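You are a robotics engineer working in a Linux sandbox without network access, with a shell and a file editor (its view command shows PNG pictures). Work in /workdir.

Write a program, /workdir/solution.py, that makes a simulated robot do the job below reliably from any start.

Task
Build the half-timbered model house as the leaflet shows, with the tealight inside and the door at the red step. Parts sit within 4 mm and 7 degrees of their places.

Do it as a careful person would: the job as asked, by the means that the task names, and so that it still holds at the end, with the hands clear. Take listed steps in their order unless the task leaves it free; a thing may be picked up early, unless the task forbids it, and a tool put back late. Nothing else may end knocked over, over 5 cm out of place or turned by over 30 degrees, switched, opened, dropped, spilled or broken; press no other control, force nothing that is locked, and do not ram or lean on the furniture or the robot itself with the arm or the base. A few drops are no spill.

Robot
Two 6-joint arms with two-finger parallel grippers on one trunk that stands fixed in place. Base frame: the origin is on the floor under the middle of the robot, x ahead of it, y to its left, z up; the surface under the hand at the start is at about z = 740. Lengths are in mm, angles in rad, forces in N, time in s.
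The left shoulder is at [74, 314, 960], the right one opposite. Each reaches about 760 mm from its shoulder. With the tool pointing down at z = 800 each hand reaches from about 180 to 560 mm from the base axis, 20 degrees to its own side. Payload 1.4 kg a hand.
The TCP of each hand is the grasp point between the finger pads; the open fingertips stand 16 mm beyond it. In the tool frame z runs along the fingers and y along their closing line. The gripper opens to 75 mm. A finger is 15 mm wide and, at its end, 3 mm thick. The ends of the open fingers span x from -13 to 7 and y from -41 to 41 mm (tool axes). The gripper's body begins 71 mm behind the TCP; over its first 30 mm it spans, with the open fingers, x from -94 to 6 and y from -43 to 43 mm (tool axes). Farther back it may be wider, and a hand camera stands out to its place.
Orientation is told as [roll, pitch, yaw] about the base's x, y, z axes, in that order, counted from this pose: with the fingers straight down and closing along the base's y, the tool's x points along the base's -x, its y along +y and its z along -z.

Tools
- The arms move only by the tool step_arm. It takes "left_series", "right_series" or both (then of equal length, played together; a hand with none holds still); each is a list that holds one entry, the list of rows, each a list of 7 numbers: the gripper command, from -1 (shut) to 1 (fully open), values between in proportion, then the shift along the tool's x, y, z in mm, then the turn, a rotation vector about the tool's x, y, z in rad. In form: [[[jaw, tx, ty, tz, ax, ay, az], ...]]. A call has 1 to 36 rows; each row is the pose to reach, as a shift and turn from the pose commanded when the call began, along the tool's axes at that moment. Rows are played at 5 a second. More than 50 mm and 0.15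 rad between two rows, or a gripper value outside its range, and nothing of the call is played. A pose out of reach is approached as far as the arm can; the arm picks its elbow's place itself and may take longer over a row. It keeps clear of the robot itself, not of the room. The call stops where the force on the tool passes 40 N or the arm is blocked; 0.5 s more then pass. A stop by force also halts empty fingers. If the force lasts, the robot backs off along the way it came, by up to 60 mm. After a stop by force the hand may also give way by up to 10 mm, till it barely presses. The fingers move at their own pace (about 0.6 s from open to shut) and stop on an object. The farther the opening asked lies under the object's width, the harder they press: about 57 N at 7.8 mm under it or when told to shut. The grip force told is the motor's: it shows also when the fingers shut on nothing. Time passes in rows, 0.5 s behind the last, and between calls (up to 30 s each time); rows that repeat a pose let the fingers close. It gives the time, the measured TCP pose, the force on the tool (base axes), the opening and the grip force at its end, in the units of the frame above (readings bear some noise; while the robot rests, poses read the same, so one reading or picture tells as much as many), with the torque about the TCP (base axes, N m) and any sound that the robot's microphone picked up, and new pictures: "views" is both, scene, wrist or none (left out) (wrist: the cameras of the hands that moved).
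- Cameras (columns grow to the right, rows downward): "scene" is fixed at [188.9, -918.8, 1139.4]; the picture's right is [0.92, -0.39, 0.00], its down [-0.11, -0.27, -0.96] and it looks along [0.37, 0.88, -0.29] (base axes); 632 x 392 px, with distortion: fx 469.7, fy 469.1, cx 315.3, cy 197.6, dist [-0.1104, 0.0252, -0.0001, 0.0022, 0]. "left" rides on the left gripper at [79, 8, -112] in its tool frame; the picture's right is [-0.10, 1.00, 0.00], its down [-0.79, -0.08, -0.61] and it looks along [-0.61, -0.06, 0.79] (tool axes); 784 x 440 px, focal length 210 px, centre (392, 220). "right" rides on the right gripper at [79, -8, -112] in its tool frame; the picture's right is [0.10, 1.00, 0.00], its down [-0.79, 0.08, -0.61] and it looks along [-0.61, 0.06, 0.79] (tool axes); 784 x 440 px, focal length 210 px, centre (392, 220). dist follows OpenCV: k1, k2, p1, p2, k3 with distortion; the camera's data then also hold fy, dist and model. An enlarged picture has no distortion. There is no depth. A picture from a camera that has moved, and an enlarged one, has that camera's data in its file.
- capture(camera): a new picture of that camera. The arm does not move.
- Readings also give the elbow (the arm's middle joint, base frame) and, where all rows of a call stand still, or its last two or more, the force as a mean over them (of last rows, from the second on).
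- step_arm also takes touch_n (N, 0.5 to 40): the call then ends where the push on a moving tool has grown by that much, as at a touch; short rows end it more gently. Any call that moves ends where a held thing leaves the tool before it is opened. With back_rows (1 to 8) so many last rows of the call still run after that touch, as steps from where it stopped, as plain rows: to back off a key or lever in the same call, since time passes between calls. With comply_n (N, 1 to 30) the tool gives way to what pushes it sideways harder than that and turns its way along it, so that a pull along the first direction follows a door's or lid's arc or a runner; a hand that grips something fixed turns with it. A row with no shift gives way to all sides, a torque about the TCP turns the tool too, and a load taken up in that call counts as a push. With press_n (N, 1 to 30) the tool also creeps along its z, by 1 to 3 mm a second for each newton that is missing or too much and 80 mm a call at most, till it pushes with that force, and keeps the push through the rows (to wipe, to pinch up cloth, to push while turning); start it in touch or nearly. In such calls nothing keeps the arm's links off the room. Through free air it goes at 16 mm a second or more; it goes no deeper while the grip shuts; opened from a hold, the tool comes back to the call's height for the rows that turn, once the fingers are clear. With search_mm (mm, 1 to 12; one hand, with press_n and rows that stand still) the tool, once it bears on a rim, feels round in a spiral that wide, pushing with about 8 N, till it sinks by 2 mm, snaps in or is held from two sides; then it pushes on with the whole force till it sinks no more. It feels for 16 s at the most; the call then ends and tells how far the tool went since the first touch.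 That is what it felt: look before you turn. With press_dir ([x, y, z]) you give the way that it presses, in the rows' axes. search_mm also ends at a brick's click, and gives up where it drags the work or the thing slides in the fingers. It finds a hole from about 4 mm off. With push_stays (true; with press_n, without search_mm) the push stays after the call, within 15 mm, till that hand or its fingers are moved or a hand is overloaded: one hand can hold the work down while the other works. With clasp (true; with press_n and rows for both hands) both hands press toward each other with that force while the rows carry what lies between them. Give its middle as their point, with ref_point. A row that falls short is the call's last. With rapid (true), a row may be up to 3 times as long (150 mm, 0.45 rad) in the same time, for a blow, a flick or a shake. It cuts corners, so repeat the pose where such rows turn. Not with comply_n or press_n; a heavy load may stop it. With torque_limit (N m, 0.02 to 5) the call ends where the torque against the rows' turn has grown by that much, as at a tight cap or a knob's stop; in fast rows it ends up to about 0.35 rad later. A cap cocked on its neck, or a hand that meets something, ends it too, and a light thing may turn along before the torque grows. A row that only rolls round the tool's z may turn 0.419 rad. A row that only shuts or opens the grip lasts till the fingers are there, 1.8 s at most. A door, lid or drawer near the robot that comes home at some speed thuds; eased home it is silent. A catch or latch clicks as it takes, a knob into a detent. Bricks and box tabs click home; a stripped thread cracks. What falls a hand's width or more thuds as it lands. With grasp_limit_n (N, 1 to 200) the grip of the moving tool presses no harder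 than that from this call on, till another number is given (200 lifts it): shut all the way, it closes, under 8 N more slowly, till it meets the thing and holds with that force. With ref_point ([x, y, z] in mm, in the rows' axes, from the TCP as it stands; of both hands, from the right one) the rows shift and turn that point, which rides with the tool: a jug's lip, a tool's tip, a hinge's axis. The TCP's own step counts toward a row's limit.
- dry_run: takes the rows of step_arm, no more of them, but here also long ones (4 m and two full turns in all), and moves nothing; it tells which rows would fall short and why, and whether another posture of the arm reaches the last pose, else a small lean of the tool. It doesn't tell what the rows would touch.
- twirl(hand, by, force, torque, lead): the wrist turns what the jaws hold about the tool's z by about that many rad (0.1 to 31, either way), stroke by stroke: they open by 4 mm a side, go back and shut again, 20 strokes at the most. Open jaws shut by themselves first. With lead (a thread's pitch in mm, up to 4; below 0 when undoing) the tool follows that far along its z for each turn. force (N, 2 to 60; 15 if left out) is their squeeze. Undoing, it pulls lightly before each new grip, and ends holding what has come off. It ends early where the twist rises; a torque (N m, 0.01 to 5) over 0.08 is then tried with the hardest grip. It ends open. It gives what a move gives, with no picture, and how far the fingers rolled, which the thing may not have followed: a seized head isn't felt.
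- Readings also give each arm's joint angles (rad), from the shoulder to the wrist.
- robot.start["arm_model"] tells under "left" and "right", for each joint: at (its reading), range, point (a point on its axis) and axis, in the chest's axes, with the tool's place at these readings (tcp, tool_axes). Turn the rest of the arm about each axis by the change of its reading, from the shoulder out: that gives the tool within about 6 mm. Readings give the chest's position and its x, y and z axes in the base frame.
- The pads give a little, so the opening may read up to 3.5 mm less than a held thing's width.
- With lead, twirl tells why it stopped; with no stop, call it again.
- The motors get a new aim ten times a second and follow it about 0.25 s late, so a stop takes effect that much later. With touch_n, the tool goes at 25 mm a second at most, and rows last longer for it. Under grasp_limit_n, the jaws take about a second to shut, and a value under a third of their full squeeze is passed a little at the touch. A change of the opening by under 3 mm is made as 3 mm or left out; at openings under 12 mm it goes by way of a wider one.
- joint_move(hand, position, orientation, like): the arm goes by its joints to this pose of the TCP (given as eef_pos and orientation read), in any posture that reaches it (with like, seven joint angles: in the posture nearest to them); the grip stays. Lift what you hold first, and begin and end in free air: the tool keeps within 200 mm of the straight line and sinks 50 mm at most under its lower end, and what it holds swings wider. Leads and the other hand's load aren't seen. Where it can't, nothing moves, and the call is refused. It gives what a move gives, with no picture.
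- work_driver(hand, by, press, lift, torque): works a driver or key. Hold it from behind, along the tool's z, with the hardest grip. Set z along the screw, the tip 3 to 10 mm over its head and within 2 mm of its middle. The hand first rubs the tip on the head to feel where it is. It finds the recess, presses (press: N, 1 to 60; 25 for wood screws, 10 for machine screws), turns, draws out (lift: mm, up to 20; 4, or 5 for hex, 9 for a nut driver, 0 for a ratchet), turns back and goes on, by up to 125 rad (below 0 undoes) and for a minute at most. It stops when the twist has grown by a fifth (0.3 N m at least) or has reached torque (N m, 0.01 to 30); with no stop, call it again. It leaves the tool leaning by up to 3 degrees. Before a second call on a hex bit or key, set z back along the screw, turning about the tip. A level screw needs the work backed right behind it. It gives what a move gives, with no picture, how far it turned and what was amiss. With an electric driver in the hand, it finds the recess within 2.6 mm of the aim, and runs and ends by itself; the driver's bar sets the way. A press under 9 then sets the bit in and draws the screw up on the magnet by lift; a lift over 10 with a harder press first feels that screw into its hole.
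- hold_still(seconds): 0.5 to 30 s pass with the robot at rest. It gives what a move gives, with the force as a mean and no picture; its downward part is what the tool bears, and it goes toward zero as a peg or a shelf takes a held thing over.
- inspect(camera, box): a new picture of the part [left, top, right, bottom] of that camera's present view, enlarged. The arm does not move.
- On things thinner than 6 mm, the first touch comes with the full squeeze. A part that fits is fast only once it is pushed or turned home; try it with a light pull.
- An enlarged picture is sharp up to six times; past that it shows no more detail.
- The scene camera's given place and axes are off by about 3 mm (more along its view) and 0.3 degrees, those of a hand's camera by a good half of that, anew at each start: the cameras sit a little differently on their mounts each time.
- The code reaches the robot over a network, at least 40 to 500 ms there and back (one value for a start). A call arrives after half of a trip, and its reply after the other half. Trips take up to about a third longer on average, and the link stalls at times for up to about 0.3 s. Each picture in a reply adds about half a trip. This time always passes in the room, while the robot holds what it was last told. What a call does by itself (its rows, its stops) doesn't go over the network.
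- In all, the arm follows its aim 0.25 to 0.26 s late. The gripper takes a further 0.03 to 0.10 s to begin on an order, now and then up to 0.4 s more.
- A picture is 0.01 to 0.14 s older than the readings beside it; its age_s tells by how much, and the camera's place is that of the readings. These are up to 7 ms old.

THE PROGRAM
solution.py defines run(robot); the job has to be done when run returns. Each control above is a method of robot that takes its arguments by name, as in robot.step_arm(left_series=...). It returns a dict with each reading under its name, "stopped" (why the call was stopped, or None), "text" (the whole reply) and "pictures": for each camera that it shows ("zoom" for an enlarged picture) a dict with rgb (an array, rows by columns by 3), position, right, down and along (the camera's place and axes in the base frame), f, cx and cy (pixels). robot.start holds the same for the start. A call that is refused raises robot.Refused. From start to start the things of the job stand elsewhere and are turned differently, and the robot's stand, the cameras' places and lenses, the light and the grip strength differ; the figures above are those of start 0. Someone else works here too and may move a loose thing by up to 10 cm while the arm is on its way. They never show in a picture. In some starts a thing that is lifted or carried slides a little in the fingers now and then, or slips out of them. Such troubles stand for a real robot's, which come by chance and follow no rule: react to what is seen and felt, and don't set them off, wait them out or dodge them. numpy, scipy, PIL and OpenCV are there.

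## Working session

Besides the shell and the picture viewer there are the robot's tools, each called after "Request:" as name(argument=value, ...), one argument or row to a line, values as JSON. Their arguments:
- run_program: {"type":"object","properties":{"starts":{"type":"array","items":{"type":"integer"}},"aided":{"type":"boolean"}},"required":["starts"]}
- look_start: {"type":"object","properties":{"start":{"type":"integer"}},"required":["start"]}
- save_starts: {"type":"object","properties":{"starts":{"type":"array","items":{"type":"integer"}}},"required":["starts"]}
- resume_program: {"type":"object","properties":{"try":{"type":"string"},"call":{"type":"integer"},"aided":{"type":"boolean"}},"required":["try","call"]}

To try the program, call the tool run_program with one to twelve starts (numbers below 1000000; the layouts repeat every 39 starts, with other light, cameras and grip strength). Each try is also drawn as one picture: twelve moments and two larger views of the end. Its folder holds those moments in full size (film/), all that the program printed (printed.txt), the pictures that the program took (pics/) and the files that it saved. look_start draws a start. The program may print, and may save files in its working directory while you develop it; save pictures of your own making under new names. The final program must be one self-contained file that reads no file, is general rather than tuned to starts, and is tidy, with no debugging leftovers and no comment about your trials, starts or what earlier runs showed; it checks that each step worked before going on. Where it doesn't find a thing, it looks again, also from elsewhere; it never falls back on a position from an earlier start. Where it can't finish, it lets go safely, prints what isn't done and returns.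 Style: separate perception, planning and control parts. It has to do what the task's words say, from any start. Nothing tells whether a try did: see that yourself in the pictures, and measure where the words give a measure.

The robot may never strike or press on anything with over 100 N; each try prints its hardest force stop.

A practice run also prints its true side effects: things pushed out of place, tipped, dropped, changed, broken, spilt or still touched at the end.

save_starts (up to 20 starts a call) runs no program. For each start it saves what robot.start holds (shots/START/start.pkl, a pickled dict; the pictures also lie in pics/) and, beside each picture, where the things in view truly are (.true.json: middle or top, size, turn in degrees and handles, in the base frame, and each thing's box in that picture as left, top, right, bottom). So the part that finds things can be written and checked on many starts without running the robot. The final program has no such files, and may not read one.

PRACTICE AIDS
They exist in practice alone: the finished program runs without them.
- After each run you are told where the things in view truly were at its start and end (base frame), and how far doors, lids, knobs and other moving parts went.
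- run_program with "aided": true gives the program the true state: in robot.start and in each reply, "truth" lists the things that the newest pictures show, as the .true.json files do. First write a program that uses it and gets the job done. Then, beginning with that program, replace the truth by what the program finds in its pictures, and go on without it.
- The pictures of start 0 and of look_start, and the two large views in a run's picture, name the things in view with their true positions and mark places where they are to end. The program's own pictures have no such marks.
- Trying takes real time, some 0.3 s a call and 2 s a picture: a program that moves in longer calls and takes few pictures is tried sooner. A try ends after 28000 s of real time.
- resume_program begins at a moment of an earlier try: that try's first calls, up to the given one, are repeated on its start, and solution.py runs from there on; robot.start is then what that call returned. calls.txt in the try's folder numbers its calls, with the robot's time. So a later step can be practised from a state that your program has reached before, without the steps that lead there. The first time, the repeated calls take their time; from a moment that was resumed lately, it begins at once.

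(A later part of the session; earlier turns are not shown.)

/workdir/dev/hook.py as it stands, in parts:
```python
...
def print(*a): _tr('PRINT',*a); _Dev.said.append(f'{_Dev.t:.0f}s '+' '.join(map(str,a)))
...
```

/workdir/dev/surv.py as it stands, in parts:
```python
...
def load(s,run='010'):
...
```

```bash
cd /workdir && cat src/60_control.py src/65_crew.py
```

```text
# ======================================================================
# Control: moving the soft arms along planned ways
# ======================================================================

ROW_SHIFT, ROW_TURN, MOST_ROWS = 44.0, 0.13, 36
STIFFNESS = np.array([76.0, 80.0, 70.0, 10.5, 10.0, 10.0]) * 1000  # N mm for one rad
FRICTION = np.array([4.5, 15.0, 9.0, 5.0, 9.0, 8.0]) / 1000  # how far a joint lags its command
SHAKE = np.array([6.0, 16.0, -13.0, 8.0, 10.0, 8.0]) / 1000  # just frees every joint
DYING_SHAKE = np.array([2.2, -2.0, 1.8, -1.6, 1.4, -1.2, 1.0, 0.0])[:, None] * SHAKE
STRAIGHT_ELBOW = 0.34
HARDEST_PUSH = 14.0


class Trouble(Exception):
    """A step didn't go as planned."""


class Missing(Trouble):
    def __init__(self, thing):
        super().__init__(f"the {thing.kind.name} isn't where it was")
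        self.thing = thing


def read_pose(reply, name):
    return pose(reply[name + "_eef_pos"], Rotation.from_euler("xyz", reply[name + "_orientation"]).as_matrix() @ FINGERS_DOWN)


def paced(path, side, pace):
    """Picks rows from a dense path of joint angles, easing in and out; at pace 1 they are the longest allowed."""
    tools = forward(path, side)
    shifts = np.linalg.norm(np.diff(tools[:, :3, 3], axis=0), axis=1)
    turns = np.linalg.norm(np.diff(tools[:, :3, :3], axis=0), axis=(1, 2)) * ROOT_HALF
    effort = np.r_[0, np.cumsum(np.maximum(shifts / ROW_SHIFT, turns / ROW_TURN) + 1e-9)]
    for count in itertools.count(1):
        steps = np.minimum(pace, 0.35 * np.minimum(np.arange(1, count + 1), np.arange(count, 0, -1)))
        if steps.sum() >= effort[-1]:
            marks = np.cumsum(steps) / steps.sum() * effort[-1]
            return np.stack([np.interp(marks, effort, column) for column in path.T], 1)


def against_friction(start, rows):
    """Leads each joint by its lag, in the direction in which it is about to move."""
    before, after = np.vstack([start, start, rows])[:len(rows)], np.vstack([rows, rows[-1], rows[-1]])[2:]
    return rows + FRICTION * np.clip((after - before) / (0.3 * FRICTION), -1, 1)


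def push_lead(joints, side, force, point=(0, 0, 0)):
    """How far the commands have to lead the joints for a point on the tool to push with a force."""
    lever = forward(joints, side)[:3, :3] @ point
    return tool_jacobian(joints, side).T @ np.r_[force, np.cross(lever, force)] / STIFFNESS


class Arm:
    """Commands one arm. Rows are joint angles as the motors read them; poses are true ones."""

    def __init__(self, robot, world, hand):
        self.robot, self.world, self.hand = robot, world, hand
        self.command, self.command_known = None, False
        self.jaw, self.support = FULL_OPENING, 0.4 * UP  # the force that makes up for the arm's sag
        self.take_in(robot.start)

    def take_in(self, reply):
        name = self.hand.name
        self.posture = reply[name + "_joint angles"]
        self.world.take_readings(self.hand, joints_for(read_pose(reply, name), self.hand.side), reply[name + "_width"])

    def take_command(self):
        """Makes the present pose the commanded one, from which all rows count."""
        self.command = forward(self.hand.read_joints, self.hand.side)
        angles = Rotation.from_matrix(self.command[:3, :3] @ FINGERS_DOWN).as_euler("xyz")
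        with contextlib.suppress(self.robot.Refused):
            self.take_in(self.robot.joint_move(hand=self.hand.name, position=self.command[:3, 3].tolist(),
                                               orientation=angles.tolist(), like=self.posture))
            self.command_known = True

    def send(self, tools, jaws, **options):
        """Has the tool go through poses as they are read, in as few calls as the limits allow."""
        while tools:
            series, last = [], self.command
            while tools and len(series) < MOST_ROWS and gap(self.command, last)[1] < 2.4:
                share = 1 / max(1.0, *np.divide(gap(last, tools[0]), (49.0, 0.147)))
                self.jaw = jaws[0] if share < 1 else jaws.pop(0)
                last = blend(last, tools[0], share) if share < 1 else tools.pop(0)
                series.append([float(2 * self.jaw / FULL_OPENING - 1), *pose_twist(inverse(self.command) @ last).tolist()])
            try:
                reply = self.robot.step_arm(**{self.hand.name + "_series": [series]}, **options)
            except self.robot.Refused as refusal:
                raise Trouble(f"a move of the {self.hand.name} arm was refused: {refusal}") from None
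            self.command = last
            self.take_in(reply)
            if reply["stopped"] or "out of reach" in reply["text"]:
                self.command, self.command_known = read_pose(reply, self.hand.name), False
                raise Trouble(f"the {self.hand.name} arm stopped: {reply['stopped'] or 'out of reach'}")

    def play(self, rows, jaws=None):
        if not self.command_known:
            self.take_command()
        side, force = self.hand.side, self.support + UP * sum(thing.kind.weight for thing in self.world.riders(self.hand))
        rows = np.array([row + push_lead(row, side, force) for row in rows])
        rows[:, 2] = np.maximum(rows[:, 2], STRAIGHT_ELBOW)
        self.send(list(forward(rows, side)), [self.jaw] * len(rows) if jaws is None else jaws)

    def rows_for(self, tools):
        rows = self.hand.reading_for(joints_for(tools, self.hand.side))
        if joint_room(rows).min() < -0.05:
            raise Trouble(f"the {self.hand.name} arm can't reach that far")
        return rows

    def travel(self, corners, opening=None):
        """Follows a path of true joint angles through free air."""
        path = np.vstack([np.linspace(a, b, 40) for a, b in zip(corners, corners[1:])])
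        rows = paced(self.hand.reading_for(path), self.hand.side, 1.0)
        rows = np.vstack([against_friction(self.hand.read_joints, rows), rows[-1]])
        half = len(rows) // 2
        self.play(rows, [self.jaw] * half + [self.jaw if opening is None else opening] * (len(rows) - half))

    def straight_rows(self, tools, pace):
        rows, at = [], self.hand.pose
        for tool in tools:
            path = self.rows_for(np.array([blend(at, tool, share) for share in np.linspace(0, 1, 12)]))
            rows.append(against_friction(path[0], paced(path, self.hand.side, pace)))
            at = tool
        return np.vstack(rows), path[-1]

    def glide(self, *tools, pace=0.35):
        """Moves the tool along straight lines."""
        rows, end = self.straight_rows(tools, pace)
        self.play(np.vstack([rows, rows[-1], end]))

    def settle(self, tool, point=(0, 0, 0), within=1.0, pace=0.35, tries=3):
        """Brings a point on the tool to rest at its place, shaking the joints free of their friction."""
        rows, end = self.straight_rows([tool], pace)
        for attempt in range(tries):
            lead_in = rows if attempt == 0 and gap(self.hand.pose, tool)[0] > 6 else np.zeros((0, 6))
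            self.play(np.vstack([lead_in, end + DYING_SHAKE]))
            miss = apply(tool, point) - apply(self.hand.pose, point)
            self.support = np.clip(self.support + 0.05 * miss.clip(-3, 3), -2, 2)
            if np.linalg.norm(miss) < within:
                break

    def press(self, tools, forces, point=(0, 0, 0)):
        """Goes through poses and pushes, one for each row, with shaking joints."""
        rows = self.rows_for(np.array(tools)) + [push_lead(self.hand.joints, self.hand.side, force, point) for force in forces]
        self.play(np.vstack([rows + 1.3 * SHAKE * (-1.0) ** np.arange(len(rows))[:, None], rows[-1]]))

    def push(self, tools, tip, force, down):
        """Pushes a load along a path with a point of the tool, and fits the force to how far that lags."""
        self.press([blend(self.hand.pose, tools[0], share) for share in (0.3, 0.6, 0.9, 1, 1)],
                   np.outer([0, 0.2, 0.5, 0.8, 1], -down * UP), tip)
        applied = 0.0
        for before, tool in zip(tools, tools[1:]):
            way = unit((tool - before)[:3, 3] * (1, 1, 0))
            shares = np.linspace(0, 1, 4 + int(abs(force - applied) / 2))[1:]
            self.press([blend(before, tool, share) for share in shares],
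                       np.outer(applied + shares * (force - applied), way) - down * UP, tip)
            lag = (apply(tool, tip) - apply(self.hand.pose, tip)) @ way
            applied, force = force, np.clip(force + 0.08 * np.clip(lag, -15, 15), 0, HARDEST_PUSH)

    def relax(self):
        self.play([self.hand.read_joints] * 2)

    def set_jaw(self, opening, **options):
        """Opens or shuts the fingers while the arm stays as it is."""
        self.send([self.command] * 2, [opening] * 2, **options)
# ======================================================================
# Control: both arms, and their ways through free air
# ======================================================================


class Crew:
    def __init__(self, robot):
        self.world = world = World()
        self.arms = {hand: Arm(robot, world, hand) for hand in map(world.add_hand, ("left", "right"))}
        self.cameras = {hand: Camera(robot, world, hand) for hand in world.hands}
        self.planner, self.rng = Planner(world), np.random.default_rng(1)

    def other(self, hand):
        return self.world.hands[1 - self.world.hands.index(hand)]

    def held(self, hand):
        return next(iter(self.world.riders(hand)), None)

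    def cover(self, hand, opening=None):
        """Points that stand for the hand and what it holds."""
        movers = hand_bodies(hand.opening) + ([] if opening is None else hand_bodies(opening)[:2])
        return cover_of(movers + [(thing.kind.hull, thing.place) for thing in self.world.riders(hand)])

    def go_to(self, hand, joints, opening=None):
        room = self.planner.room(hand, other_joints=[self.other(hand).joints])
        corners, dip = room.route(hand.joints, joints, self.cover(hand, opening), self.rng)
        if dip > TRAVEL_GAP / 2:
            raise Trouble(f"the {hand.name} arm has no clear way")
        self.arms[hand].travel(corners, opening)

    def step_aside(self, hand):
        """Sends a hand to where it waits and watches."""
        if np.abs(hand.joints - self.planner.waiting[hand]).max() > 0.1:
            self.go_to(hand, self.planner.waiting[hand], None if self.held(hand) else FULL_OPENING)

    def make_way_for(self, hand):
        """Has the other hand step aside; if this one is in its way, this one goes first."""
        try:
            self.step_aside(self.other(hand))
        except Trouble:
            self.step_aside(hand)
            self.step_aside(self.other(hand))

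    def post_watcher(self, hand, thing, setting):
        """Has the other hand look at a held part's goal from the side that this hand's camera can't see."""
        watcher, goal = self.other(hand), setting.goal
        tool = goal.pose @ inverse(thing.place)
        postures = [hand.joints] + [joints_for(each, hand.side) for each in (tool, shifted(tool, setting.retreat.corners[-1]))]
        room = self.planner.room(watcher, other_joints=postures)
        screens = [Body(each.kind.hull, each.pose) for each in self.world.things if each.built]
        screens += [Body(shape, shifted(tool, goal.depth * goal.way_out) @ inner) for shape, inner in hand_bodies(hand.opening)[2:]]
        points = apply(shifted(goal.pose, (goal.depth + ENTRY_GAP) * goal.way_out), self.rng.choice(thing.kind.hull.cover, 10))
        joints = watching_joints(room, points, tool[:3, 1], screens, self.rng)
        if joints is not None:
            with contextlib.suppress(Trouble):
                self.go_to(watcher, joints)

    def choose_waiting(self, house):
        for hand in self.world.hands:
            joints = waiting_joints(self.planner.room(hand), house, np.random.default_rng(0))
            self.planner.waiting[hand] = self.planner.waiting[hand] if joints is None else joints

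    @contextlib.contextmanager
    def way_out(self, hand, *tools):
        """On trouble in close quarters, the hand backs out through these poses."""
        try:
            yield
        except Trouble:
            with contextlib.suppress(Trouble):
                self.arms[hand].glide(*tools)
            raise
```

```bash
cd /workdir && cat dev/seg.sh; for s in 70 80 81 85; do echo == $s; grep -E "SHOVE |TAKE|SET|PRINT|SEARCH|FOUND|STOPPED" runs/019_start$s/trace.txt | cut -c1-170 | uniq -f2 | grep -B2 -A3 -E "PRINT Setback" | grep -v '^--' | tail -n 32; done
```

```text
#!/bin/bash
# dev/seg.sh RUN_start from to [pattern to drop]
awk -v a=$2 -v b=$3 '{n=substr($2,2)+0; if(n>=a&&n<=b)print}' /workdir/runs/$1/trace.txt | grep -v -E "${4:-view|fit }" | cut -c8-150 | sed -E 's/ +/ /g;s/-0\.0/0.0/g'
== 70
1116.1 c599 SET timber frame (343,-39,843 y-179) cost 0.1 lean 0 
1118.4 c600 STOPPED stopped in row 5 (right hand): the held thing left the tool; the commanded pose is now the measured one
1118.4 c600 PRINT Setback: the right arm stopped: stopped in row 5 (right hand): the held thing left the tool; the commanded pose is now the measured one.
1118.4 c600 SEARCH timber frame (516,-182,899 y36)
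1118.4 c602 FOUND timber frame (526,-190,740 y-148) up [0.0 -0.0 1.0]
1118.4 c602 TAKE timber frame right (526,-190,740 y-148) cost 0.1 lean 0 slack 0 grip [0.0 0.0 11.5] cpu 219
1127.0 c608 PRINT Setback: the timber frame isn't where it was.
1127.0 c608 SEARCH timber frame (533,-199,740 y-147)
1127.0 c610 FOUND timber frame (470,-239,740 y-148) up [0.0 -0.0 1.0]
1127.0 c610 TAKE timber frame right (470,-239,740 y-148) cost 0.1 lean 0 slack 0 grip [0.0 0.0 11.5] cpu 221
== 80
 868.5 c482 SET gable (457,70,857 y159) cost 0.2 lean 29 
 896.1 c499 TAKE gable right (739,-427,740 y173) cost 10.6 lean 65 slack 45 grip [0.0 20.0 48.0] cpu 164
 904.0 c501 PRINT Setback: the right arm can't reach that far.
 904.0 c501 SHOVE gable right (743,-428,740 y173) -> (761,-428,740 y-170) lean 57
 931.6 c517 TAKE gable right (759,-426,740 y-172) cost 7.9 lean 65 slack 45 grip [0.0 0.0 58.0] cpu 168
 947.9 c525 SET gable (317,124,858 y-21) cost 0.1 lean 65 
 953.6 c528 PRINT Setback: the gable has shifted in the fingers.
 953.6 c528 SET gable (317,124,858 y-21) cost 0.1 lean 63 
 993.6 c551 TAKE ridge beam left (672,84,746 y86) cost 6.6 lean 55 slack 30 grip [0.0 0.0 17.0] cpu 185
1009.2 c557 PRINT Setback: the ridge beam isn't where it was.
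1009.2 c557 SEARCH ridge beam (680,80,746 y86)
1009.2 c559 FOUND ridge beam (673,85,746 y87) up [0.0 0.0 1.0]
1009.2 c559 TAKE ridge beam left (673,85,746 y87) cost 6.5 lean 55 slack 30 grip [0.0 0.0 17.0] cpu 187
1012.3 c561 PRINT Setback: the ridge beam isn't where it was.
1012.3 c561 SEARCH ridge beam (673,85,746 y87)
1012.3 c563 FOUND ridge beam (675,86,746 y-93) up [-0.0 0.0 1.0]
1012.3 c563 TAKE ridge beam left (675,86,746 y-93) cost 6.6 lean 55 slack 30 grip [0.0 0.0 17.0] cpu 190
1026.6 c571 SET ridge beam (388,98,923 y-21) cost 0.1 lean 55 
1030.3 c573 PRINT Setback: the plinth isn't where it was.
1030.3 c573 SEARCH plinth (387,98,740 y-21)
1030.3 c575 FOUND plinth (392,98,740 y-21) up [0.0 0.0 1.0]
1030.3 c575 SET ridge beam (392,98,923 y-21) cost 0.1 lean 55 
1061.5 c594 PRINT Setback: the ridge beam stands 6.1 mm and 8 degrees off.
1061.5 c594 TAKE ridge beam left (393,107,925 y-17) cost 0.2 lean 12 slack 0 grip [0.0 0.0 12.0] cpu 201
1076.0 c601 SET ridge beam (390,100,924 y-21) cost 0.1 lean 10 
1096.2 c615 TAKE roof half right (641,-151,745 y-88) cost 0.8 lean 30 slack 0 grip [0.0 -4.7 19.0] cpu 210
== 81
 891.1 c491 TAKE gable right (761,-388,740 y79) cost 1.7 lean 60 slack 0 grip [0.0 0.0 58.0] cpu 162
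 910.1 c499 STOPPED stopped in row 5 (right hand): the held thing left the tool; the commanded pose is now the measured one
 912.2 c501 PRINT Setback: the right arm stopped: stopped in row 5 (right hand): the held thing left the tool; the commanded pose is now the measured one.
 912.2 c501 SEARCH gable (766,-392,762 y79)
 912.2 c503 FOUND gable (762,-391,740 y82) up [0.0 0.0 1.0]
 912.2 c503 TAKE gable right (762,-391,740 y82) cost 1.8 lean 60 slack 0 grip [0.0 0.0 50.0] cpu 163
 924.2 c510 SET gable (362,-28,858 y107) cost 0.3 lean 60 
 938.6 c517 PRINT Setback: the gable doesn't show in the hand.
 938.6 c517 SET gable (361,-28,858 y107) cost 0.3 lean 59 
 949.6 c524 PRINT Setback: the gable doesn't show in the hand.
 949.6 c524 SET gable (362,-28,858 y107) cost 0.3 lean 59 
 959.9 c531 PRINT Setback: the gable doesn't show in the hand.
 959.9 c531 SET gable (625,-467,740 y75) cost 0.1 lean 59 REST
 976.4 c538 TAKE gable right (629,-474,740 y74) cost 0.5 lean 30 slack 0 grip [0.0 0.0 50.0] cpu 182
 979.2 c540 PRINT Setback: the gable stands elsewhere now.
 979.2 c540 TAKE gable right (608,-466,740 y74) cost 0.4 lean 30 slack 0 grip [0.0 0.0 50.0] cpu 182
 992.1 c548 SET gable (362,-28,858 y107) cost 0.2 lean 29 
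1015.3 c562 TAKE ridge beam left (583,-21,746 y-84) cost 1.6 lean 50 slack 0 grip [0.0 0.0 12.0] cpu 190
1112.1 c613 TAKE roof half left (706,320,745 y-157) cost 6.9 lean 45 slack 45 grip [0.0 -4.7 19.0] cpu 212
1132.0 c621 SET roof half (479,481,745 y-64) cost 0.1 lean 46 REST
1136.2 c623 PRINT Setback: the roof half has shifted in the fingers.
1136.2 c623 SET roof half (652,281,745 y-90) cost 0.1 lean 46 REST
1151.3 c630 TAKE roof half left (655,281,745 y-90) cost 0.8 lean 30 slack 0 grip [0.0 -4.7 19.0] cpu 217
1165.8 c638 SET roof half (525,-78,745 y-151) cost 0.4 lean 30 REST
== 85
1088.1 c562 SET gable (414,-94,857 y0) cost 0.2 lean 30 
1123.1 c581 TAKE ridge beam right (597,-105,746 y88) cost 1.6 lean 50 slack 0 grip [0.0 0.0 12.0] cpu 189
1132.2 c584 PRINT Setback: the right arm can't reach that far.
1132.2 c584 TAKE ridge beam right (603,-104,746 y88) cost 3.4 lean 55 slack 0 grip [0.0 0.0 17.0] cpu 189
1134.6 c586 PRINT Setback: the right arm can't reach that far.
1134.6 c586 TAKE ridge beam right (605,-105,746 y89) cost 3.3 lean 40 slack 15 grip [0.0 0.0 12.0] cpu 190
1148.5 c594 SET ridge beam (340,-93,924 y0) cost 0.2 lean 40 
1173.0 c608 TAKE roof half right (529,-373,745 y-89) cost 0.1 lean 0 slack 0 grip [0.0 -4.7 16.5] cpu 198
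```

```bash
cd /workdir && grep STOPPED runs/019_start70/trace.txt | cut -c1-260; grep -il "force" runs/019_start70/*.txt; dev/seg.sh 019_start80 551 594 "view" | cut -c1-140 | head -n 110
```

```text
  97.5 c43  STOPPED stopped in row 4 (right hand): the force on the tool passed its limit at 40 N (the readings are from after the stop); the commanded pose is now the measured one
1118.4 c600 STOPPED stopped in row 5 (right hand): the held thing left the tool; the commanded pose is now the measured one
runs/019_start70/trace.txt
c551 fit plinth q0.68 n305 [1.6 1.8 0.5][0.2 0.0 -0.1] 
c551 fit plinth q0.68 n308 [1.8 1.9 0.5][0.2 0.0 -0.1] wide
c551 fit gable q0.72 n295 [-0.9 -0.2 0.7][0.3 -0.3 1.4] 
c551 fit gable q0.72 n296 [-0.9 -0.3 0.7][0.2 -0.3 1.4] wide
c551 fit plinth q0.66 n306 [-0.7 1.0 0.5][0.3 -0.1 0.3] 
c551 fit plinth q0.68 n299 [-0.5 1.0 0.5][0.3 -0.1 0.3] wide
c551 fit gable q0.85 n730 [-0.6 -0.4 0.0][0.1 0.5 -0.1] 
c551 fit gable q0.85 n730 [-0.6 -0.4 0.0][0.1 0.5 -0.1] wide
c551 DONE gable [-0.3 0.6 0.2][0.1 -0.1 1.1]
c551 TAKE ridge beam left (672,84,746 y86) cost 6.6 lean 55 slack 30 grip [0.0 0.0 17.0] cpu 185
c552 travel right 2 [410 -329 961] w 74.5
c553 travel left 2 [672 92 805] w 74.5
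c554 fit ridge beam q0.76 n614 [-6.1 -4.9 -4.5][1.4 0.4 -0.2] 
c554 fit ridge beam q0.77 n614 [-6.8 -5.1 -4.6][1.6 0.4 -0.1] wide
c555 glide miss [-1.7 3.1 -6.9] w 74.5
c556 fit ridge beam q0.24 n481 [-0.9 -2.6 6.6][-0.7 0.3 -0.3] 
c556 fit ridge beam q0.34 n498 [-2.7 -20.3 2.1][-0.2 -0.1 1.3] wide
c557 glide miss [-5.2 2.1 -14.4] w 74.5
c557 PRINT Setback: the ridge beam isn't where it was.
c557 SEARCH ridge beam (680,80,746 y86)
c559 fit ridge beam q0.74 n305 [4.7 -2.3 -3.4][0.3 0.2 0.0] wide
c559 fit ridge beam q0.46 n441 [1.0 1.0 0.7][-1.2 0.9 0.0] 
c559 FOUND ridge beam (673,85,746 y87) up [0.0 0.0 1.0]
c559 TAKE ridge beam left (673,85,746 y87) cost 6.5 lean 55 slack 30 grip [0.0 0.0 17.0] cpu 187
c560 travel left 2 [664 91 778] w 74.5
c561 fit ridge beam q0.23 n563 [-1.0 6.4 -3.8][0.5 -0.6 0.0] 
c561 fit ridge beam q0.18 n532 [4.7 25.3 -2.4][0.1 0.1 -0.5] wide
c561 PRINT Setback: the ridge beam isn't where it was.
c561 SEARCH ridge beam (673,85,746 y87)
c563 fit ridge beam q0.77 n262 [-5.0 3.9 -1.4][-0.2 0.1 -1.2] wide
c563 fit ridge beam q0.29 n403 [1.0 -4.4 2.6][-0.2 -1.6 0.5] 
c563 FOUND ridge beam (675,86,746 y-93) up [0.0 0.0 1.0]
c563 TAKE ridge beam left (675,86,746 y-93) cost 6.6 lean 55 slack 30 grip [0.0 0.0 17.0] cpu 190
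c564 travel left 2 [669 93 792] w 74.5
c565 fit ridge beam q0.79 n551 [1.8 3.2 -2.0][-0.8 -0.3 -0.6] 
c565 fit ridge beam q0.74 n526 [7.6 4.3 -2.5][-0.9 -0.1 0.0] wide
c566 glide miss [2.5 0.2 7.6] w 74.5
c567 fit ridge beam q0.67 n607 [0.7 5.5 0.1][0.8 -0.2 0.1] 
c567 fit ridge beam q0.67 n566 [0.5 4.9 0.0][0.3 0.0 0.1] wide
c569 settle miss [-2.0 -0.6 -7.0] [0.1 0.7 0.0] sag [0.0 0.0 0.1]
c570 jaw 0 -> 13.0 grip 58.6
c571 glide miss [1.9 -0.7 -1.0] w 13.0
c571 SET ridge beam (388,98,923 y-21) cost 0.1 lean 55 
c572 travel left 3 [388 97 992] w 13.0
c573 fit plinth q0.21 n419 [-4.1 4.8 -4.0][0.7 0.3 0.2] 
c573 fit plinth q0.25 n399 [-15.1 -19.6 0.3][-0.1 0.1 -2.1] wide
c573 PRINT Setback: the plinth isn't where it was.
c573 SEARCH plinth (387,98,740 y-21)
c575 fit plinth q0.65 n325 [-1.5 -1.8 1.8][0.1 -0.3 2.2] wide
c575 fit plinth q0.53 n316 [2.1 0.8 1.5][-0.1 -0.3 3.1] wide
c575 fit plinth q0.73 n333 [-4.7 -6.4 1.2][-0.4 0.2 0.6] 
c575 FOUND plinth (392,98,740 y-21) up [0.0 0.0 1.0]
c575 SET ridge beam (392,98,923 y-21) cost 0.1 lean 55 
c576 travel left 2 [386 100 980] w 13.0
c577 fit plinth q0.75 n293 [-2.7 0.1 1.8][0.0 0.2 0.1] 
c577 fit plinth q0.74 n292 [-3.0 0.1 1.9][0.0 0.2 0.1] wide
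c577 fit gable q0.75 n280 [-0.6 0.0 1.2][0.1 -0.9 -0.1] 
c577 fit gable q0.77 n360 [-0.1 0.2 -0.2][0.1 -0.2 -0.2] 
c577 fit ridge beam q0.71 n92 [0.0 0.2 2.8][-0.2 0.3 -0.2] 
c577 fit ridge beam q0.71 n89 [0.0 0.1 2.0][-0.3 -0.4 -0.2] wide
c578 fit plinth q0.69 n336 [0.9 -1.5 0.7][0.0 -0.2 -0.2] 
c578 fit gable q0.76 n420 [-0.4 -0.3 0.2][-0.1 0.3 -0.1] 
c578 fit gable q0.63 n285 [-0.5 0.6 0.3][-0.2 0.1 -0.4] 
c578 fit ridge beam q0.56 n268 [0.5 1.4 -1.1][-0.7 -0.2 0.3] 
c578 work [2.4 -0.9 38.0][-0.4 0.8 -0.5] seat [0.2 0.8] sd [0.35 0.25 0.20 0.31 0.13 0.15]
c579 settle miss [0.0 -0.3 0.3] [0.2 0.2 -0.1] sag [0.0 0.0 0.1]
c580 fit plinth q0.70 n212 [-1.4 -0.2 0.3][-0.1 0.2 -0.3] 
c580 fit plinth q0.71 n210 [-1.4 -0.2 0.2][-0.1 0.2 -0.3] wide
c580 fit gable q0.71 n716 [-0.4 0.2 0.4][0.0 -0.2 -0.3] 
c580 fit gable q0.79 n403 [-0.1 0.2 -0.3][0.1 -0.5 0.2] 
c580 fit ridge beam q0.55 n123 [1.1 -0.2 -0.1][0.2 -0.1 0.1] 
c580 fit ridge beam q0.64 n126 [2.6 0.1 -1.0][0.4 0.1 0.5] wide
c581 fit plinth q0.69 n332 [0.3 -0.3 0.0][0.0 -0.1 -0.1] 
c581 fit gable q0.77 n460 [-0.2 -0.1 0.0][-0.1 0.3 0.0] 
c581 fit gable q0.59 n314 [-0.2 0.3 0.1][-0.2 0.2 -0.1] 
c581 fit ridge beam q0.67 n251 [0.8 1.0 0.8][0.0 -0.4 0.1] 
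c581 work [3.8 0.0 14.8][0.5 -0.2 0.3] seat [0.2 0.8] sd [0.23 0.20 0.18 0.21 0.11 0.12]
c582 press 13 to 4.3 f0 [4.0 -1.4 10.4][-0.5 -1.1 -0.1] aim [0.0 0.0] [0.0 0.0] w 13.0
c583 fit plinth q0.70 n201 [-0.5 0.9 -0.4][0.0 0.0 0.0] 
c583 fit plinth q0.71 n200 [-0.2 0.8 -0.4][0.0 -0.1 0.0] wide
c583 fit gable q0.68 n650 [-0.6 0.1 0.1][0.1 0.5 0.3] 
c583 fit gable q0.80 n321 [-0.8 0.4 0.3][0.2 -0.8 -0.1] 
c583 fit ridge beam q0.77 n126 [0.0 0.2 -0.2][0.1 0.1 0.3] 
c583 fit ridge beam q0.89 n85 [-3.2 0.1 1.5][-0.1 -0.2 -0.4] wide
c584 fit plinth q0.68 n344 [0.7 -1.5 0.6][0.1 0.1 0.2] 
c584 fit gable q0.75 n455 [-0.3 0.0 -0.1][-0.1 0.1 -0.2] 
c584 fit gable q0.60 n310 [-0.3 0.2 0.4][-0.2 -1.4 -0.1] 
c584 fit ridge beam q0.60 n253 [2.3 1.5 -2.0][-1.1 0.0 0.1] 
c584 work [3.3 -2.0 10.8][-0.8 -0.8 -0.2] seat [0.8 0.8] sd [0.22 0.19 0.17 0.18 0.11 0.11]
c585 press 13 to 4.3 f0 [0.1 0.7 1.9][-0.2 0.0 0.3] aim [0.0 0.0] [-1.0 0.8] w 13.0
c586 press 6 to -1.0 f0.0 [2.2 0.0 2.2][-0.3 -0.9 0.1] aim [0.0 0.0] [-1.0 0.8] w 13.0
c587 press 6 to -1.0 f1.5 [1.6 -1.2 1.7][-0.5 -1.0 -0.2] aim [0.0 0.0] [-1.0 0.8] w 13.0
c588 press 6 to -1.0 f3.0 [0.6 -1.3 0.4][-0.5 -0.6 -0.2] aim [0.0 0.0] [-1.0 0.8] w 13.0
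c589 press 6 to -1.0 f0.7 [2.2 0.1 1.6][-0.4 -1.1 -0.1] aim [0.0 0.0] [-1.0 0.8] w 13.0
c591 jaw 31 -> 31.0 grip 0.0
c592 glide miss [0.6 0.6 1.8] w 31.0
c594 fit plinth q0.73 n338 [-2.4 -1.1 -0.5][-0.3 0.5 0.0] 
c594 fit plinth q0.72 n336 [-2.5 -0.8 -0.5][-0.3 0.5 -0.1] wide
c594 fit ridge beam q0.81 n215 [0.4 -0.1 1.0][-0.7 0.6 -0.4] 
c594 fit ridge beam q0.78 n158 [1.5 0.2 0.9][0.1 0.7 -0.4] wide
c594 fit plinth q0.64 n357 [0.2 -0.2 0.0][-0.1 -0.2 -0.1] 
c594 fit plinth q0.64 n359 [0.2 -0.3 0.1][0.0 -0.2 -0.1] wide
c594 fit ridge beam q0.69 n334 [-1.6 1.5 -0.3][-2.5 -0.7 0.3] 
c594 fit ridge beam q0.80 n224 [-2.9 10.8 0.3][7.1 0.0 3.8] wide
c594 PRINT Setback: the ridge beam stands 6.1 mm and 8 degrees off.
c594 TAKE ridge beam left (393,107,925 y-17) cost 0.2 lean 12 slack 0 grip [0.0 0.0 12.0] cpu 201
```

```bash
cd /workdir && cat src/40_world.py; python dev/multi.py 019/80:554,556,561,573 | tail -n 5
```

```text
# ======================================================================
# Perception: one Kalman filter over the arms' errors and the poses of all things
# ======================================================================

OFFSET_ERROR = np.array([1.5, 3.5, 4.0, 3.0, 2.0, 1.5]) * DEG  # of each joint's reading
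FLEX_ERROR = np.array([0.0, 2.0, 2.0, 2.0, 2.0, 0.0]) * DEG  # under the hand's weight
PLAY_ERROR = np.array([0.2, 0.12, 0.12, 0.12, 0.25, 0.25]) * DEG
FIT_FLOOR = spread([0.12] * 3, [0.12 * DEG] * 3)  # what no picture tells better
RANGE_FLOOR = 0.005  # likewise for a distance from the camera, as a share of it
ON_TABLE = spread(150, 150, 0.3, 0.1 * DEG, 0.1 * DEG, 1.0)
FALLEN = spread(150, 150, 3.0, 6 * DEG, 6 * DEG, 1.0)


def stands_on_table(kind, place):
    return place[2, 2] > 0.999 and abs(place[2, 3] - TABLE_Z - kind.stand) < 2


def lying_doubt(kind, place):
    """The doubt about a thing that lies somewhere, in its own axes."""
    axes = adjoint(pose(kind.shape.middle, place[:3, :3].T))
    return axes @ (ON_TABLE if stands_on_table(kind, place) else FALLEN) @ axes.T


class Node:
    """A frame with an uncertain pose on its support: the room (None), a hand or a thing."""

    def __init__(self, support, place, slot):
        self.support, self.place, self.slot = support, place, slot

    @property
    def pose(self):
        return self.place if self.support is None else self.support.pose @ self.place

    def jacobian(self, size):
        """How the filter's states move the frame, as twists in the base frame."""
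        out = np.zeros((6, size)) if self.support is None else self.support.jacobian(size)
        out[:, self.slot] += adjoint(self.pose)
        return out

    def correct(self, change):
        self.place = self.place @ twist_pose(change[self.slot])


class Thing(Node):
    def __init__(self, kind, support, place, slot):
        super().__init__(support, place, slot)
        self.kind, self.seat = kind, None  # its goal, once it is built in
        self.futile = set()  # the shoves that hardly moved it
        self.haunts = []  # the seats that it was last taken from and bound for
        self.fumbles = 0  # the tries to set it down since it was taken

    @property
    def built(self):
        return self.seat is not None

    @property
    def known(self):
        return self.pose[2, 3] > 0


class Hand:
    """An arm's readings, and its offsets, flex and play, which lead from them to the truth."""

    def __init__(self, name, slot):
        self.name, self.side, self.slot = name, 1 if name == "right" else -1, slot
        self.errors = np.zeros(18)
        self.support = self.camera = self.tint = None
        self.read_joints, self.opening = np.zeros(6), FULL_OPENING

    def loads(self, q):
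        """The lever that the hand's weight has on each joint, in 300 mm."""
        points, axes, tool = chain(q, self.side)
        arms = apply(tool, (-44, 0, -110))[..., None, :] - points
        return (arms[..., 0] * axes[..., 1] - arms[..., 1] * axes[..., 0]) / 300

    def effects(self, q):
        """The joint errors that each state causes in this posture."""
        return np.hstack([np.eye(6), np.diag(self.loads(q)), np.eye(6)])

    def error_at(self, q):
        return self.errors[:6] + self.loads(q) * self.errors[6:12] + self.errors[12:]

    def reading_for(self, q):
        """What the joints read when they truly stand at these angles."""
        return q - self.error_at(q - self.error_at(q))

    def update(self):
        self.joints = self.read_joints + self.error_at(self.read_joints)
        self.pose = forward(self.joints, self.side)

    def jacobian(self, size):
        points, axes, _ = chain(self.joints, self.side)
        out = np.zeros((6, size))
        out[:, self.slot] = np.vstack([np.cross(points, axes).T, axes.T]) @ self.effects(self.read_joints)
        return out

    def correct(self, change):
        self.errors = self.errors + change[self.slot]
        self.update()


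class World:
    def __init__(self):
        self.covariance = np.zeros((0, 0))
        self.nodes, self.things, self.hands = [], [], []

    def new_slot(self, covariance):
        size = len(self.covariance)
        self.covariance = np.pad(self.covariance, (0, len(covariance)))
        self.covariance[size:, size:] = covariance
        return slice(size, size + len(covariance))

    def add_hand(self, name):
        hand = Hand(name, None)
        covariance = spread(OFFSET_ERROR, FLEX_ERROR, PLAY_ERROR)
        # The tool is turned by degrees, but displaced by some millimetres only.
        for q in (np.array([0.3, 0.4, 1.4, 1.3, 1.57, 0.0]), np.array([0.0, 0.9, 1.1, 0.7, 1.57, 0.0])):
            shift = tool_jacobian(q, hand.side)[:3] @ hand.effects(q)
            spreading = covariance @ shift.T
            covariance -= spreading @ np.linalg.solve(shift @ spreading + 7.0 ** 2 * np.eye(3), spreading.T)
        hand.slot = self.new_slot(covariance)
        self.nodes.append(hand)
        self.hands.append(hand)
        return hand

    def add_camera(self, support, place, covariance):
        self.nodes.append(Node(support, place, self.new_slot(covariance)))
        return self.nodes[-1]

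    def add_thing(self, kind, support, place, covariance):
        self.things.append(Thing(kind, support, place, self.new_slot(covariance)))
        self.nodes.append(self.things[-1])
        return self.things[-1]

    def take_readings(self, hand, joints, opening):
        """After a move, the play in the joints is in part a new one."""
        travel = np.abs(joints - hand.read_joints)
        if travel.max() > 1e-4:
            kept = np.exp(-travel / 0.5 - 0.15 * np.minimum(travel / 0.004, 1))
            play = np.arange(hand.slot.stop - 6, hand.slot.stop)
            self.covariance[play] *= kept[:, None]
            self.covariance[:, play] *= kept
            self.covariance[play, play] += (1 - kept ** 2) * PLAY_ERROR ** 2
            hand.errors[-6:] *= kept
        hand.read_joints, hand.opening = joints, opening
        hand.update()

    def relative_jacobian(self, node, other):
        """How the states move a frame against another, as twists in the frame itself."""
        size = len(self.covariance)
        return adjoint(inverse(node.pose)) @ (node.jacobian(size) - (0 if other is None else other.jacobian(size)))

    def doubt(self, node, other):
        jacobian = self.relative_jacobian(node, other)
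        return jacobian @ self.covariance @ jacobian.T

    def loosen(self, node, covariance):
        self.covariance[node.slot, node.slot] += covariance

    def reset(self, node, support, place, covariance):
        """Forgets what was known of a pose."""
        node.support, node.place = support, place
        self.covariance[node.slot] = self.covariance[:, node.slot] = 0
        self.loosen(node, covariance)

    def hand_over(self, node, support):
        """Lets a thing ride on another support from now on, where it is."""
        change = np.eye(len(self.covariance))
        change[node.slot] = self.relative_jacobian(node, support)
        node.place = node.pose if support is None else inverse(support.pose) @ node.pose
        node.support = support
        self.covariance = change @ self.covariance @ change.T

    def absorb(self, node, other, place, information, pull=None):
        """Takes in a measurement of a frame's pose in another frame."""
        pull = np.zeros(6) if pull is None else pull
        applied = np.zeros(len(self.covariance))
        for _ in range(4):
            jacobian = self.relative_jacobian(node, other)
            believed = node.pose if other is None else inverse(other.pose) @ node.pose
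            miss = pose_twist(inverse(believed) @ place) + jacobian @ applied
            spreading = self.covariance @ jacobian.T
            gain = spreading @ np.linalg.inv(np.eye(6) + information @ jacobian @ spreading)
            change = gain @ (information @ miss + pull) - applied
            for each in self.nodes:
                each.correct(change)
            applied += change
            if np.abs(jacobian @ change * [1, 1, 1, 100, 100, 100]).max() < 1.5:
                break
        self.covariance -= gain @ information @ spreading.T
        self.covariance = (self.covariance + self.covariance.T) / 2

    def absorb_fit(self, thing, camera, fit):
        """Takes in a fit, no surer than the floor allows about the middle of what was seen."""
        middle = fit.edges.rows[:, :3].mean(0)
        lever, ray = adjoint(pose(middle)), np.r_[RANGE_FLOOR * (middle - inverse(fit.place)[:3, 3]), 0, 0, 0]
        soften = np.linalg.inv(np.eye(6) + fit.information @ lever @ (FIT_FLOOR + np.outer(ray, ray)) @ lever.T)
        self.absorb(thing, camera, fit.place, soften @ fit.information, soften @ fit.pull)

    def riders(self, support):
        return [thing for thing in self.things if thing.support is support]

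    def carriers(self, kind):
        """The built parts on which a kind of part comes to rest."""
        return [thing for thing in self.things if thing.built and kind in CARRIERS and thing.kind is CARRIERS[kind][0]]

    def seat_pose(self, kind, goal):
        """Where a part's goal lies, given how the parts that carry it really stand."""
        carriers = self.carriers(kind) if goal.final else []
        if not carriers:
            return goal.pose
        meant, found = (np.vstack([apply(place, CARRIERS[kind][1]) for place in places])[:, :2] @ (1, 1j)
                        for places in zip(*((each.seat.place, each.place) for each in carriers)))
        turn = np.angle(np.vdot(meant - meant.mean(), found - found.mean()))
        shift = found.mean() - np.exp(1j * turn) * meant.mean()
        return goal.support.pose @ flat_pose(shift.real, shift.imag, 0, turn) @ goal.place

    def group(self, thing):
        """A thing together with all that stands on it."""
        return Group([(thing.kind.shape, np.eye(4))] + [(rider.kind.shape, rider.place) for rider in self.riders(thing)])
```

View /workdir/v/m.png

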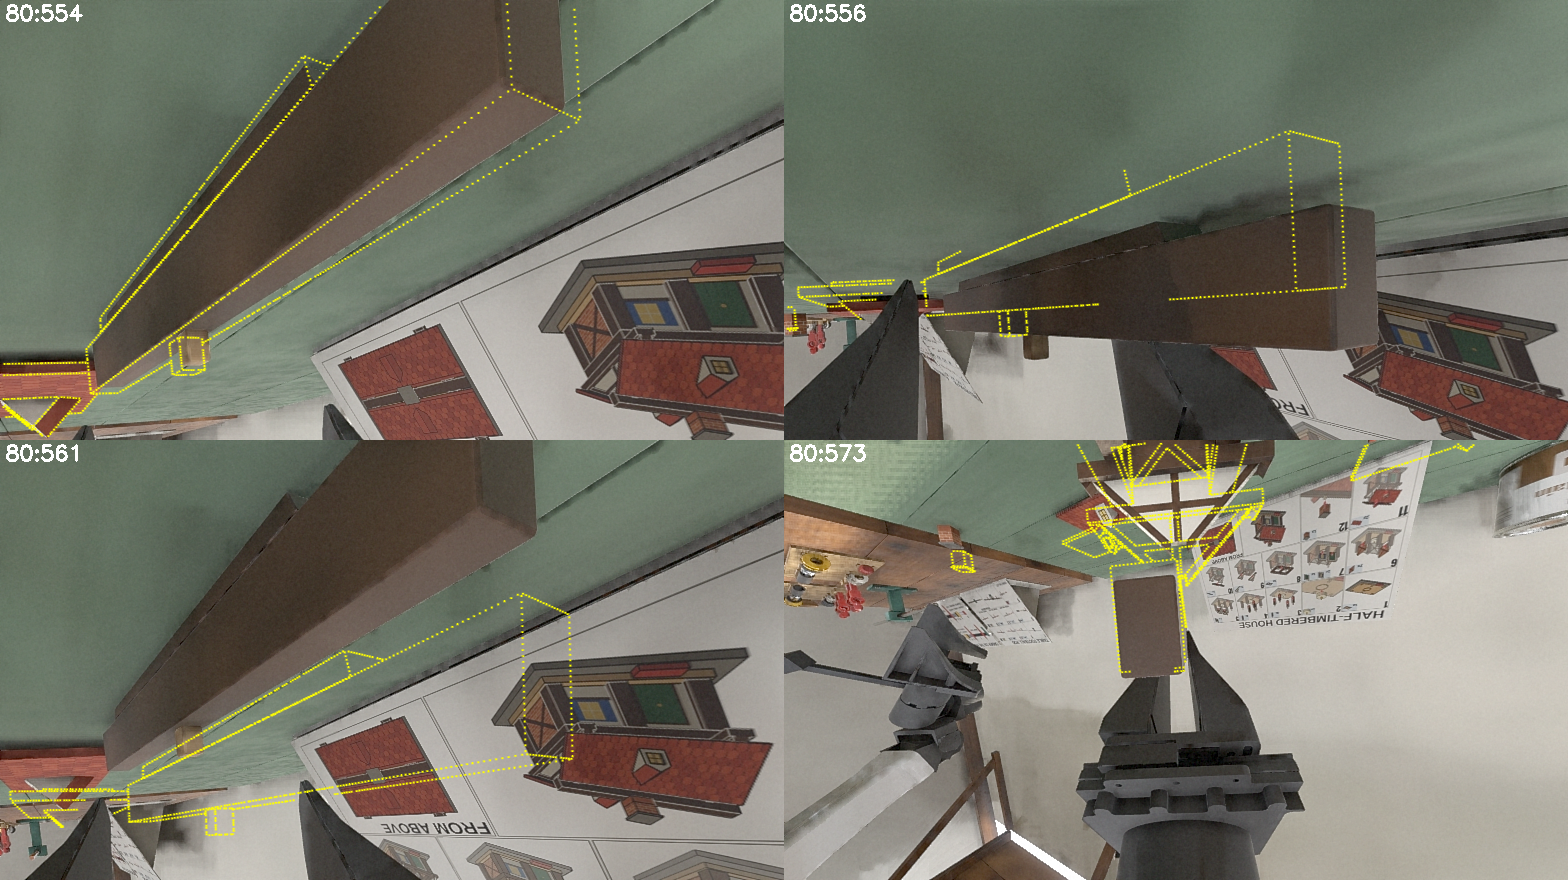

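```bash
cd /workdir && cat dev/hook.py | head -n 70; cat > /tmp/t1.py <<'EOF'
import pickle,numpy as np
f=open('/workdir/runs/019_start80/calls.pkl','rb'); C=[]
while True:
    try: C.append(pickle.load(f))
    except EOFError: break
print(len(C),type(C[0]),len(C[0]))
print(str(C[553])[:1500])
EOF
python /tmp/t1.py
```

```text
# ---------------- development only: logging ----------------
import pickle as _pickle, time as _time, traceback as _tb, os as _os, builtins as _bi
class _P(_pickle.Pickler):
    def persistent_id(s,o): return o.name if isinstance(o,Kind) else '#'+o.__name__ if isinstance(o,type) and o.__module__==Kind.__module__ else None
class _Dev: t=0.0; n=0; pics=0; calls=[]; builder=None; out=None; snap=True; truth=None; said=[]
def _tr(*a):
    _Dev.out.write(f'{_Dev.t:6.1f} c{_Dev.n:<4d}'+' '.join(str(x) for x in a)+'\n'); _Dev.out.flush()
def print(*a): _tr('PRINT',*a); _Dev.said.append(f'{_Dev.t:.0f}s '+' '.join(map(str,a)))
def _v(x,d=1): return '['+' '.join(f'{a:.{d}f}' for a in x)+']'
def _tw(T): t=pose_twist(T); return _v(t[:3])+_v(t[3:]/DEG)
def _f(p): return '(%.0f,%.0f,%.0f y%.0f)'%(*p[:3,3],yaw_of(p)/DEG)
class _Proxy:
    def __init__(s,r): s._r=r; s.start=r.start; s.Refused=r.Refused
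    def __getattr__(s,name):
        def call(**k):
            try: r=getattr(s._r,name)(**k)
            except s.Refused as e: _tr('REFUSED',name,e); raise
            _Dev.n+=1; _Dev.t=r.get('time_s',_Dev.t)
            if r.get('truth'): _Dev.truth=r['truth']
            if r.get('stopped'): _tr('STOPPED',r['stopped'])
            snd=[l for l in r.get('text','').split('\n') if 'sound' in l.lower() or 'heard' in l.lower()]
            if snd: _tr('SOUND',snd)
            if name=='inspect': _Dev.last=r['pictures']['zoom']
            _Dev.calls.append(dict(n=_Dev.n,name=name,args=k,reply={a:b for a,b in r.items() if a!='pictures'}))
            return r
        return call
def _wrap(cls,name,before=None,after=None):
    f=getattr(cls,name)
    def g(*a,**k):
        if before: before(*a,**k)
        r=f(*a,**k)
        if after: after(r,*a,**k)
        return r
    setattr(cls,name,g)
def _snap(v,c,box):
    _Dev.pics+=1
    if _Dev.snap:
        _os.makedirs('snap',exist_ok=True); d=dict(_Dev.last); d['rgb']=cv2.imencode('.png',d['rgb'],[cv2.IMWRITE_PNG_COMPRESSION,1])[1]
        with open(f'snap/{_Dev.n:04d}.pkl','wb') as f: _P(f).dump((c.world,c.hand.name,d,_Dev.truth))
    _tr('  view',c.hand.name,f'zoom {v.picture.f/210:.1f}')
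_wrap(Camera,'view',after=_snap)
_wrap(Arm,'send',after=lambda r,a,*x,**k:_Dev.calls[-1].update(side=a.hand.name,command=joints_for(a.command,a.hand.side),read=a.hand.read_joints,true=a.hand.joints,sag=a.support))
def _fit(fit,s,v,t,cov=None):
    if _Dev.job.planner.ground is not None:
        _tr(f'    fit {t.kind.name} q{fit.quality:.2f} n{fit.count}',_tw(inverse(t.pose)@v.hand.camera.pose@fit.place),'' if cov is None else 'wide')
_wrap(Sight,'fit',after=_fit)
_wrap(Arm,'settle',after=lambda r,a,tool,point=(0,0,0),*x,**k:_tr('  settle miss',_v(apply(a.hand.pose,point)-apply(tool,point)),_v(rot_log(a.hand.pose[:3,:3]@tool[:3,:3].T)/DEG),'sag',_v(a.support)))
def _pressed(r,a,tools,force,point=(0,0,0)):
    rep=_Dev.calls[-1]['reply']; _Dev.calls[-1]['press']=force
    if not _Dev.job.crew.held(a.hand): _tr('  push',_v(force[-1]),'miss',_v(apply(a.hand.pose,point)-apply(tools[-1],point)),_v(rot_log(a.hand.pose[:3,:3]@tools[-1][:3,:3].T)/DEG,0),'F',rep[a.hand.name+'_force'])
_wrap(Arm,'press',after=_pressed)
_wrap(Insertion,'lower',after=lambda r,i,h,f=0:_tr('  press',len(h),f'to {h[-1]:.1f} f{f}',_tw(i.offset),'aim',_v(i.aside[:2]),_v(i.trim[:2]),'w',i.arm.hand.opening))
_wrap(Arm,'set_jaw',after=lambda r,a,o,**k:_tr('  jaw',f'{o:.0f} ->',a.hand.opening,'grip',_Dev.calls[-1]['reply'].get(a.hand.name+'_grasp_force')))
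_wrap(Arm,'glide',after=lambda r,a,*t,**k:_tr('  glide miss',_v(a.hand.pose[:3,3]-t[-1][:3,3]),'w',a.hand.opening))
_wrap(Arm,'travel',after=lambda r,a,c,*x,**k:_tr('  travel',a.hand.name,len(c),_v(a.hand.pose[:3,3],0),'w',a.hand.opening))
_wrap(Room,'route',after=lambda r,*a:r[1]>0 and _tr('  ROUTE DIP %.0f'%r[1]))
_wrap(Job,'__init__',after=lambda r,b,robot:setattr(_Dev,'job',b))
def _dump(name):
    j=_Dev.job; g=j.planner.ground; o,g.outlooks=g.outlooks,[]
    with open(name,'wb') as f: _P(f).dump((j.world,g))
    g.outlooks=o
def _surveyed(r,b):
    _tr('SURVEY',*[t.kind.name[:6]+_f(t.pose) for t in b.world.things if t.support is None]); _dump('world.pkl')
_wrap(Lookout,'survey',after=_surveyed)
_wrap(Lookout,'search',before=lambda l,t,*a:_tr('SEARCH',t.kind.name,_f(t.pose)),after=lambda r,l,t,*a:_tr('FOUND',t.kind.name,_f(t.pose),'up',_v(t.pose[2,:3])))
def _sh(b,s): _Dev.meant=s.thing.pose@s.path[-1]; _tr('SHOVE',s.thing.kind.name,s.hand.name,_f(s.thing.pose),'->',_f(_Dev.meant),f'lean {np.arccos(-s.tools[0][2,2])/DEG:.0f}')
_wrap(Builder,'shove',before=_sh,after=lambda r,b,s:_tr('SHOVED',_f(s.thing.pose),'off',_v((s.thing.pose-_Dev.meant)[:2,3],0),'%.0f'%(yaw_of(inverse(_Dev.meant)@s.thing.pose)/DEG)))
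_wrap(Builder,'take',before=lambda b,t,k:_tr('TAKE',t.kind.name,k.hand.name,_f(t.pose),f'cost {k.cost:.1f} lean {np.arccos(-(t.pose@k.station)[2,2])/DEG:.0f} slack {gap(k.grip,k.station)[1]/DEG:.0f}','grip',_v(apply(k.grip,(0,0,PAD))),f'cpu {_time.process_time():.0f}'))
_wrap(Builder,'set_down',before=lambda b,t,s:_tr('SET',t.kind.name,_f(s.goal.pose),f'cost {s.cost:.1f} lean {np.arccos(-(s.goal.pose@inverse(t.place))[2,2])/DEG:.0f}','' if s.goal.final else 'REST'),after=lambda r,b,t,s:_tr('DONE',t.kind.name,_tw(inverse(s.goal.pose)@t.pose)))
_wrap(Lookout,'sight_work',after=lambda r,b,h,t,g,*a:_tr('  work',_tw(inverse(b.world.seat_pose(t.kind,g))@t.pose),'seat',_v((inverse(g.pose)@b.world.seat_pose(t.kind,g))[:2,3]),'sd',_v(np.sqrt(np.diag(b.world.doubt(t,g.support)))*[1,1,1,57,57,57],2)))
1 <class 'list'> 701Traceback (most recent call last):
  File "/tmp/t1.py", line 7, in <module>
    print(str(C[553])[:1500])
              ~^^^^^
IndexError: list index out of range
```

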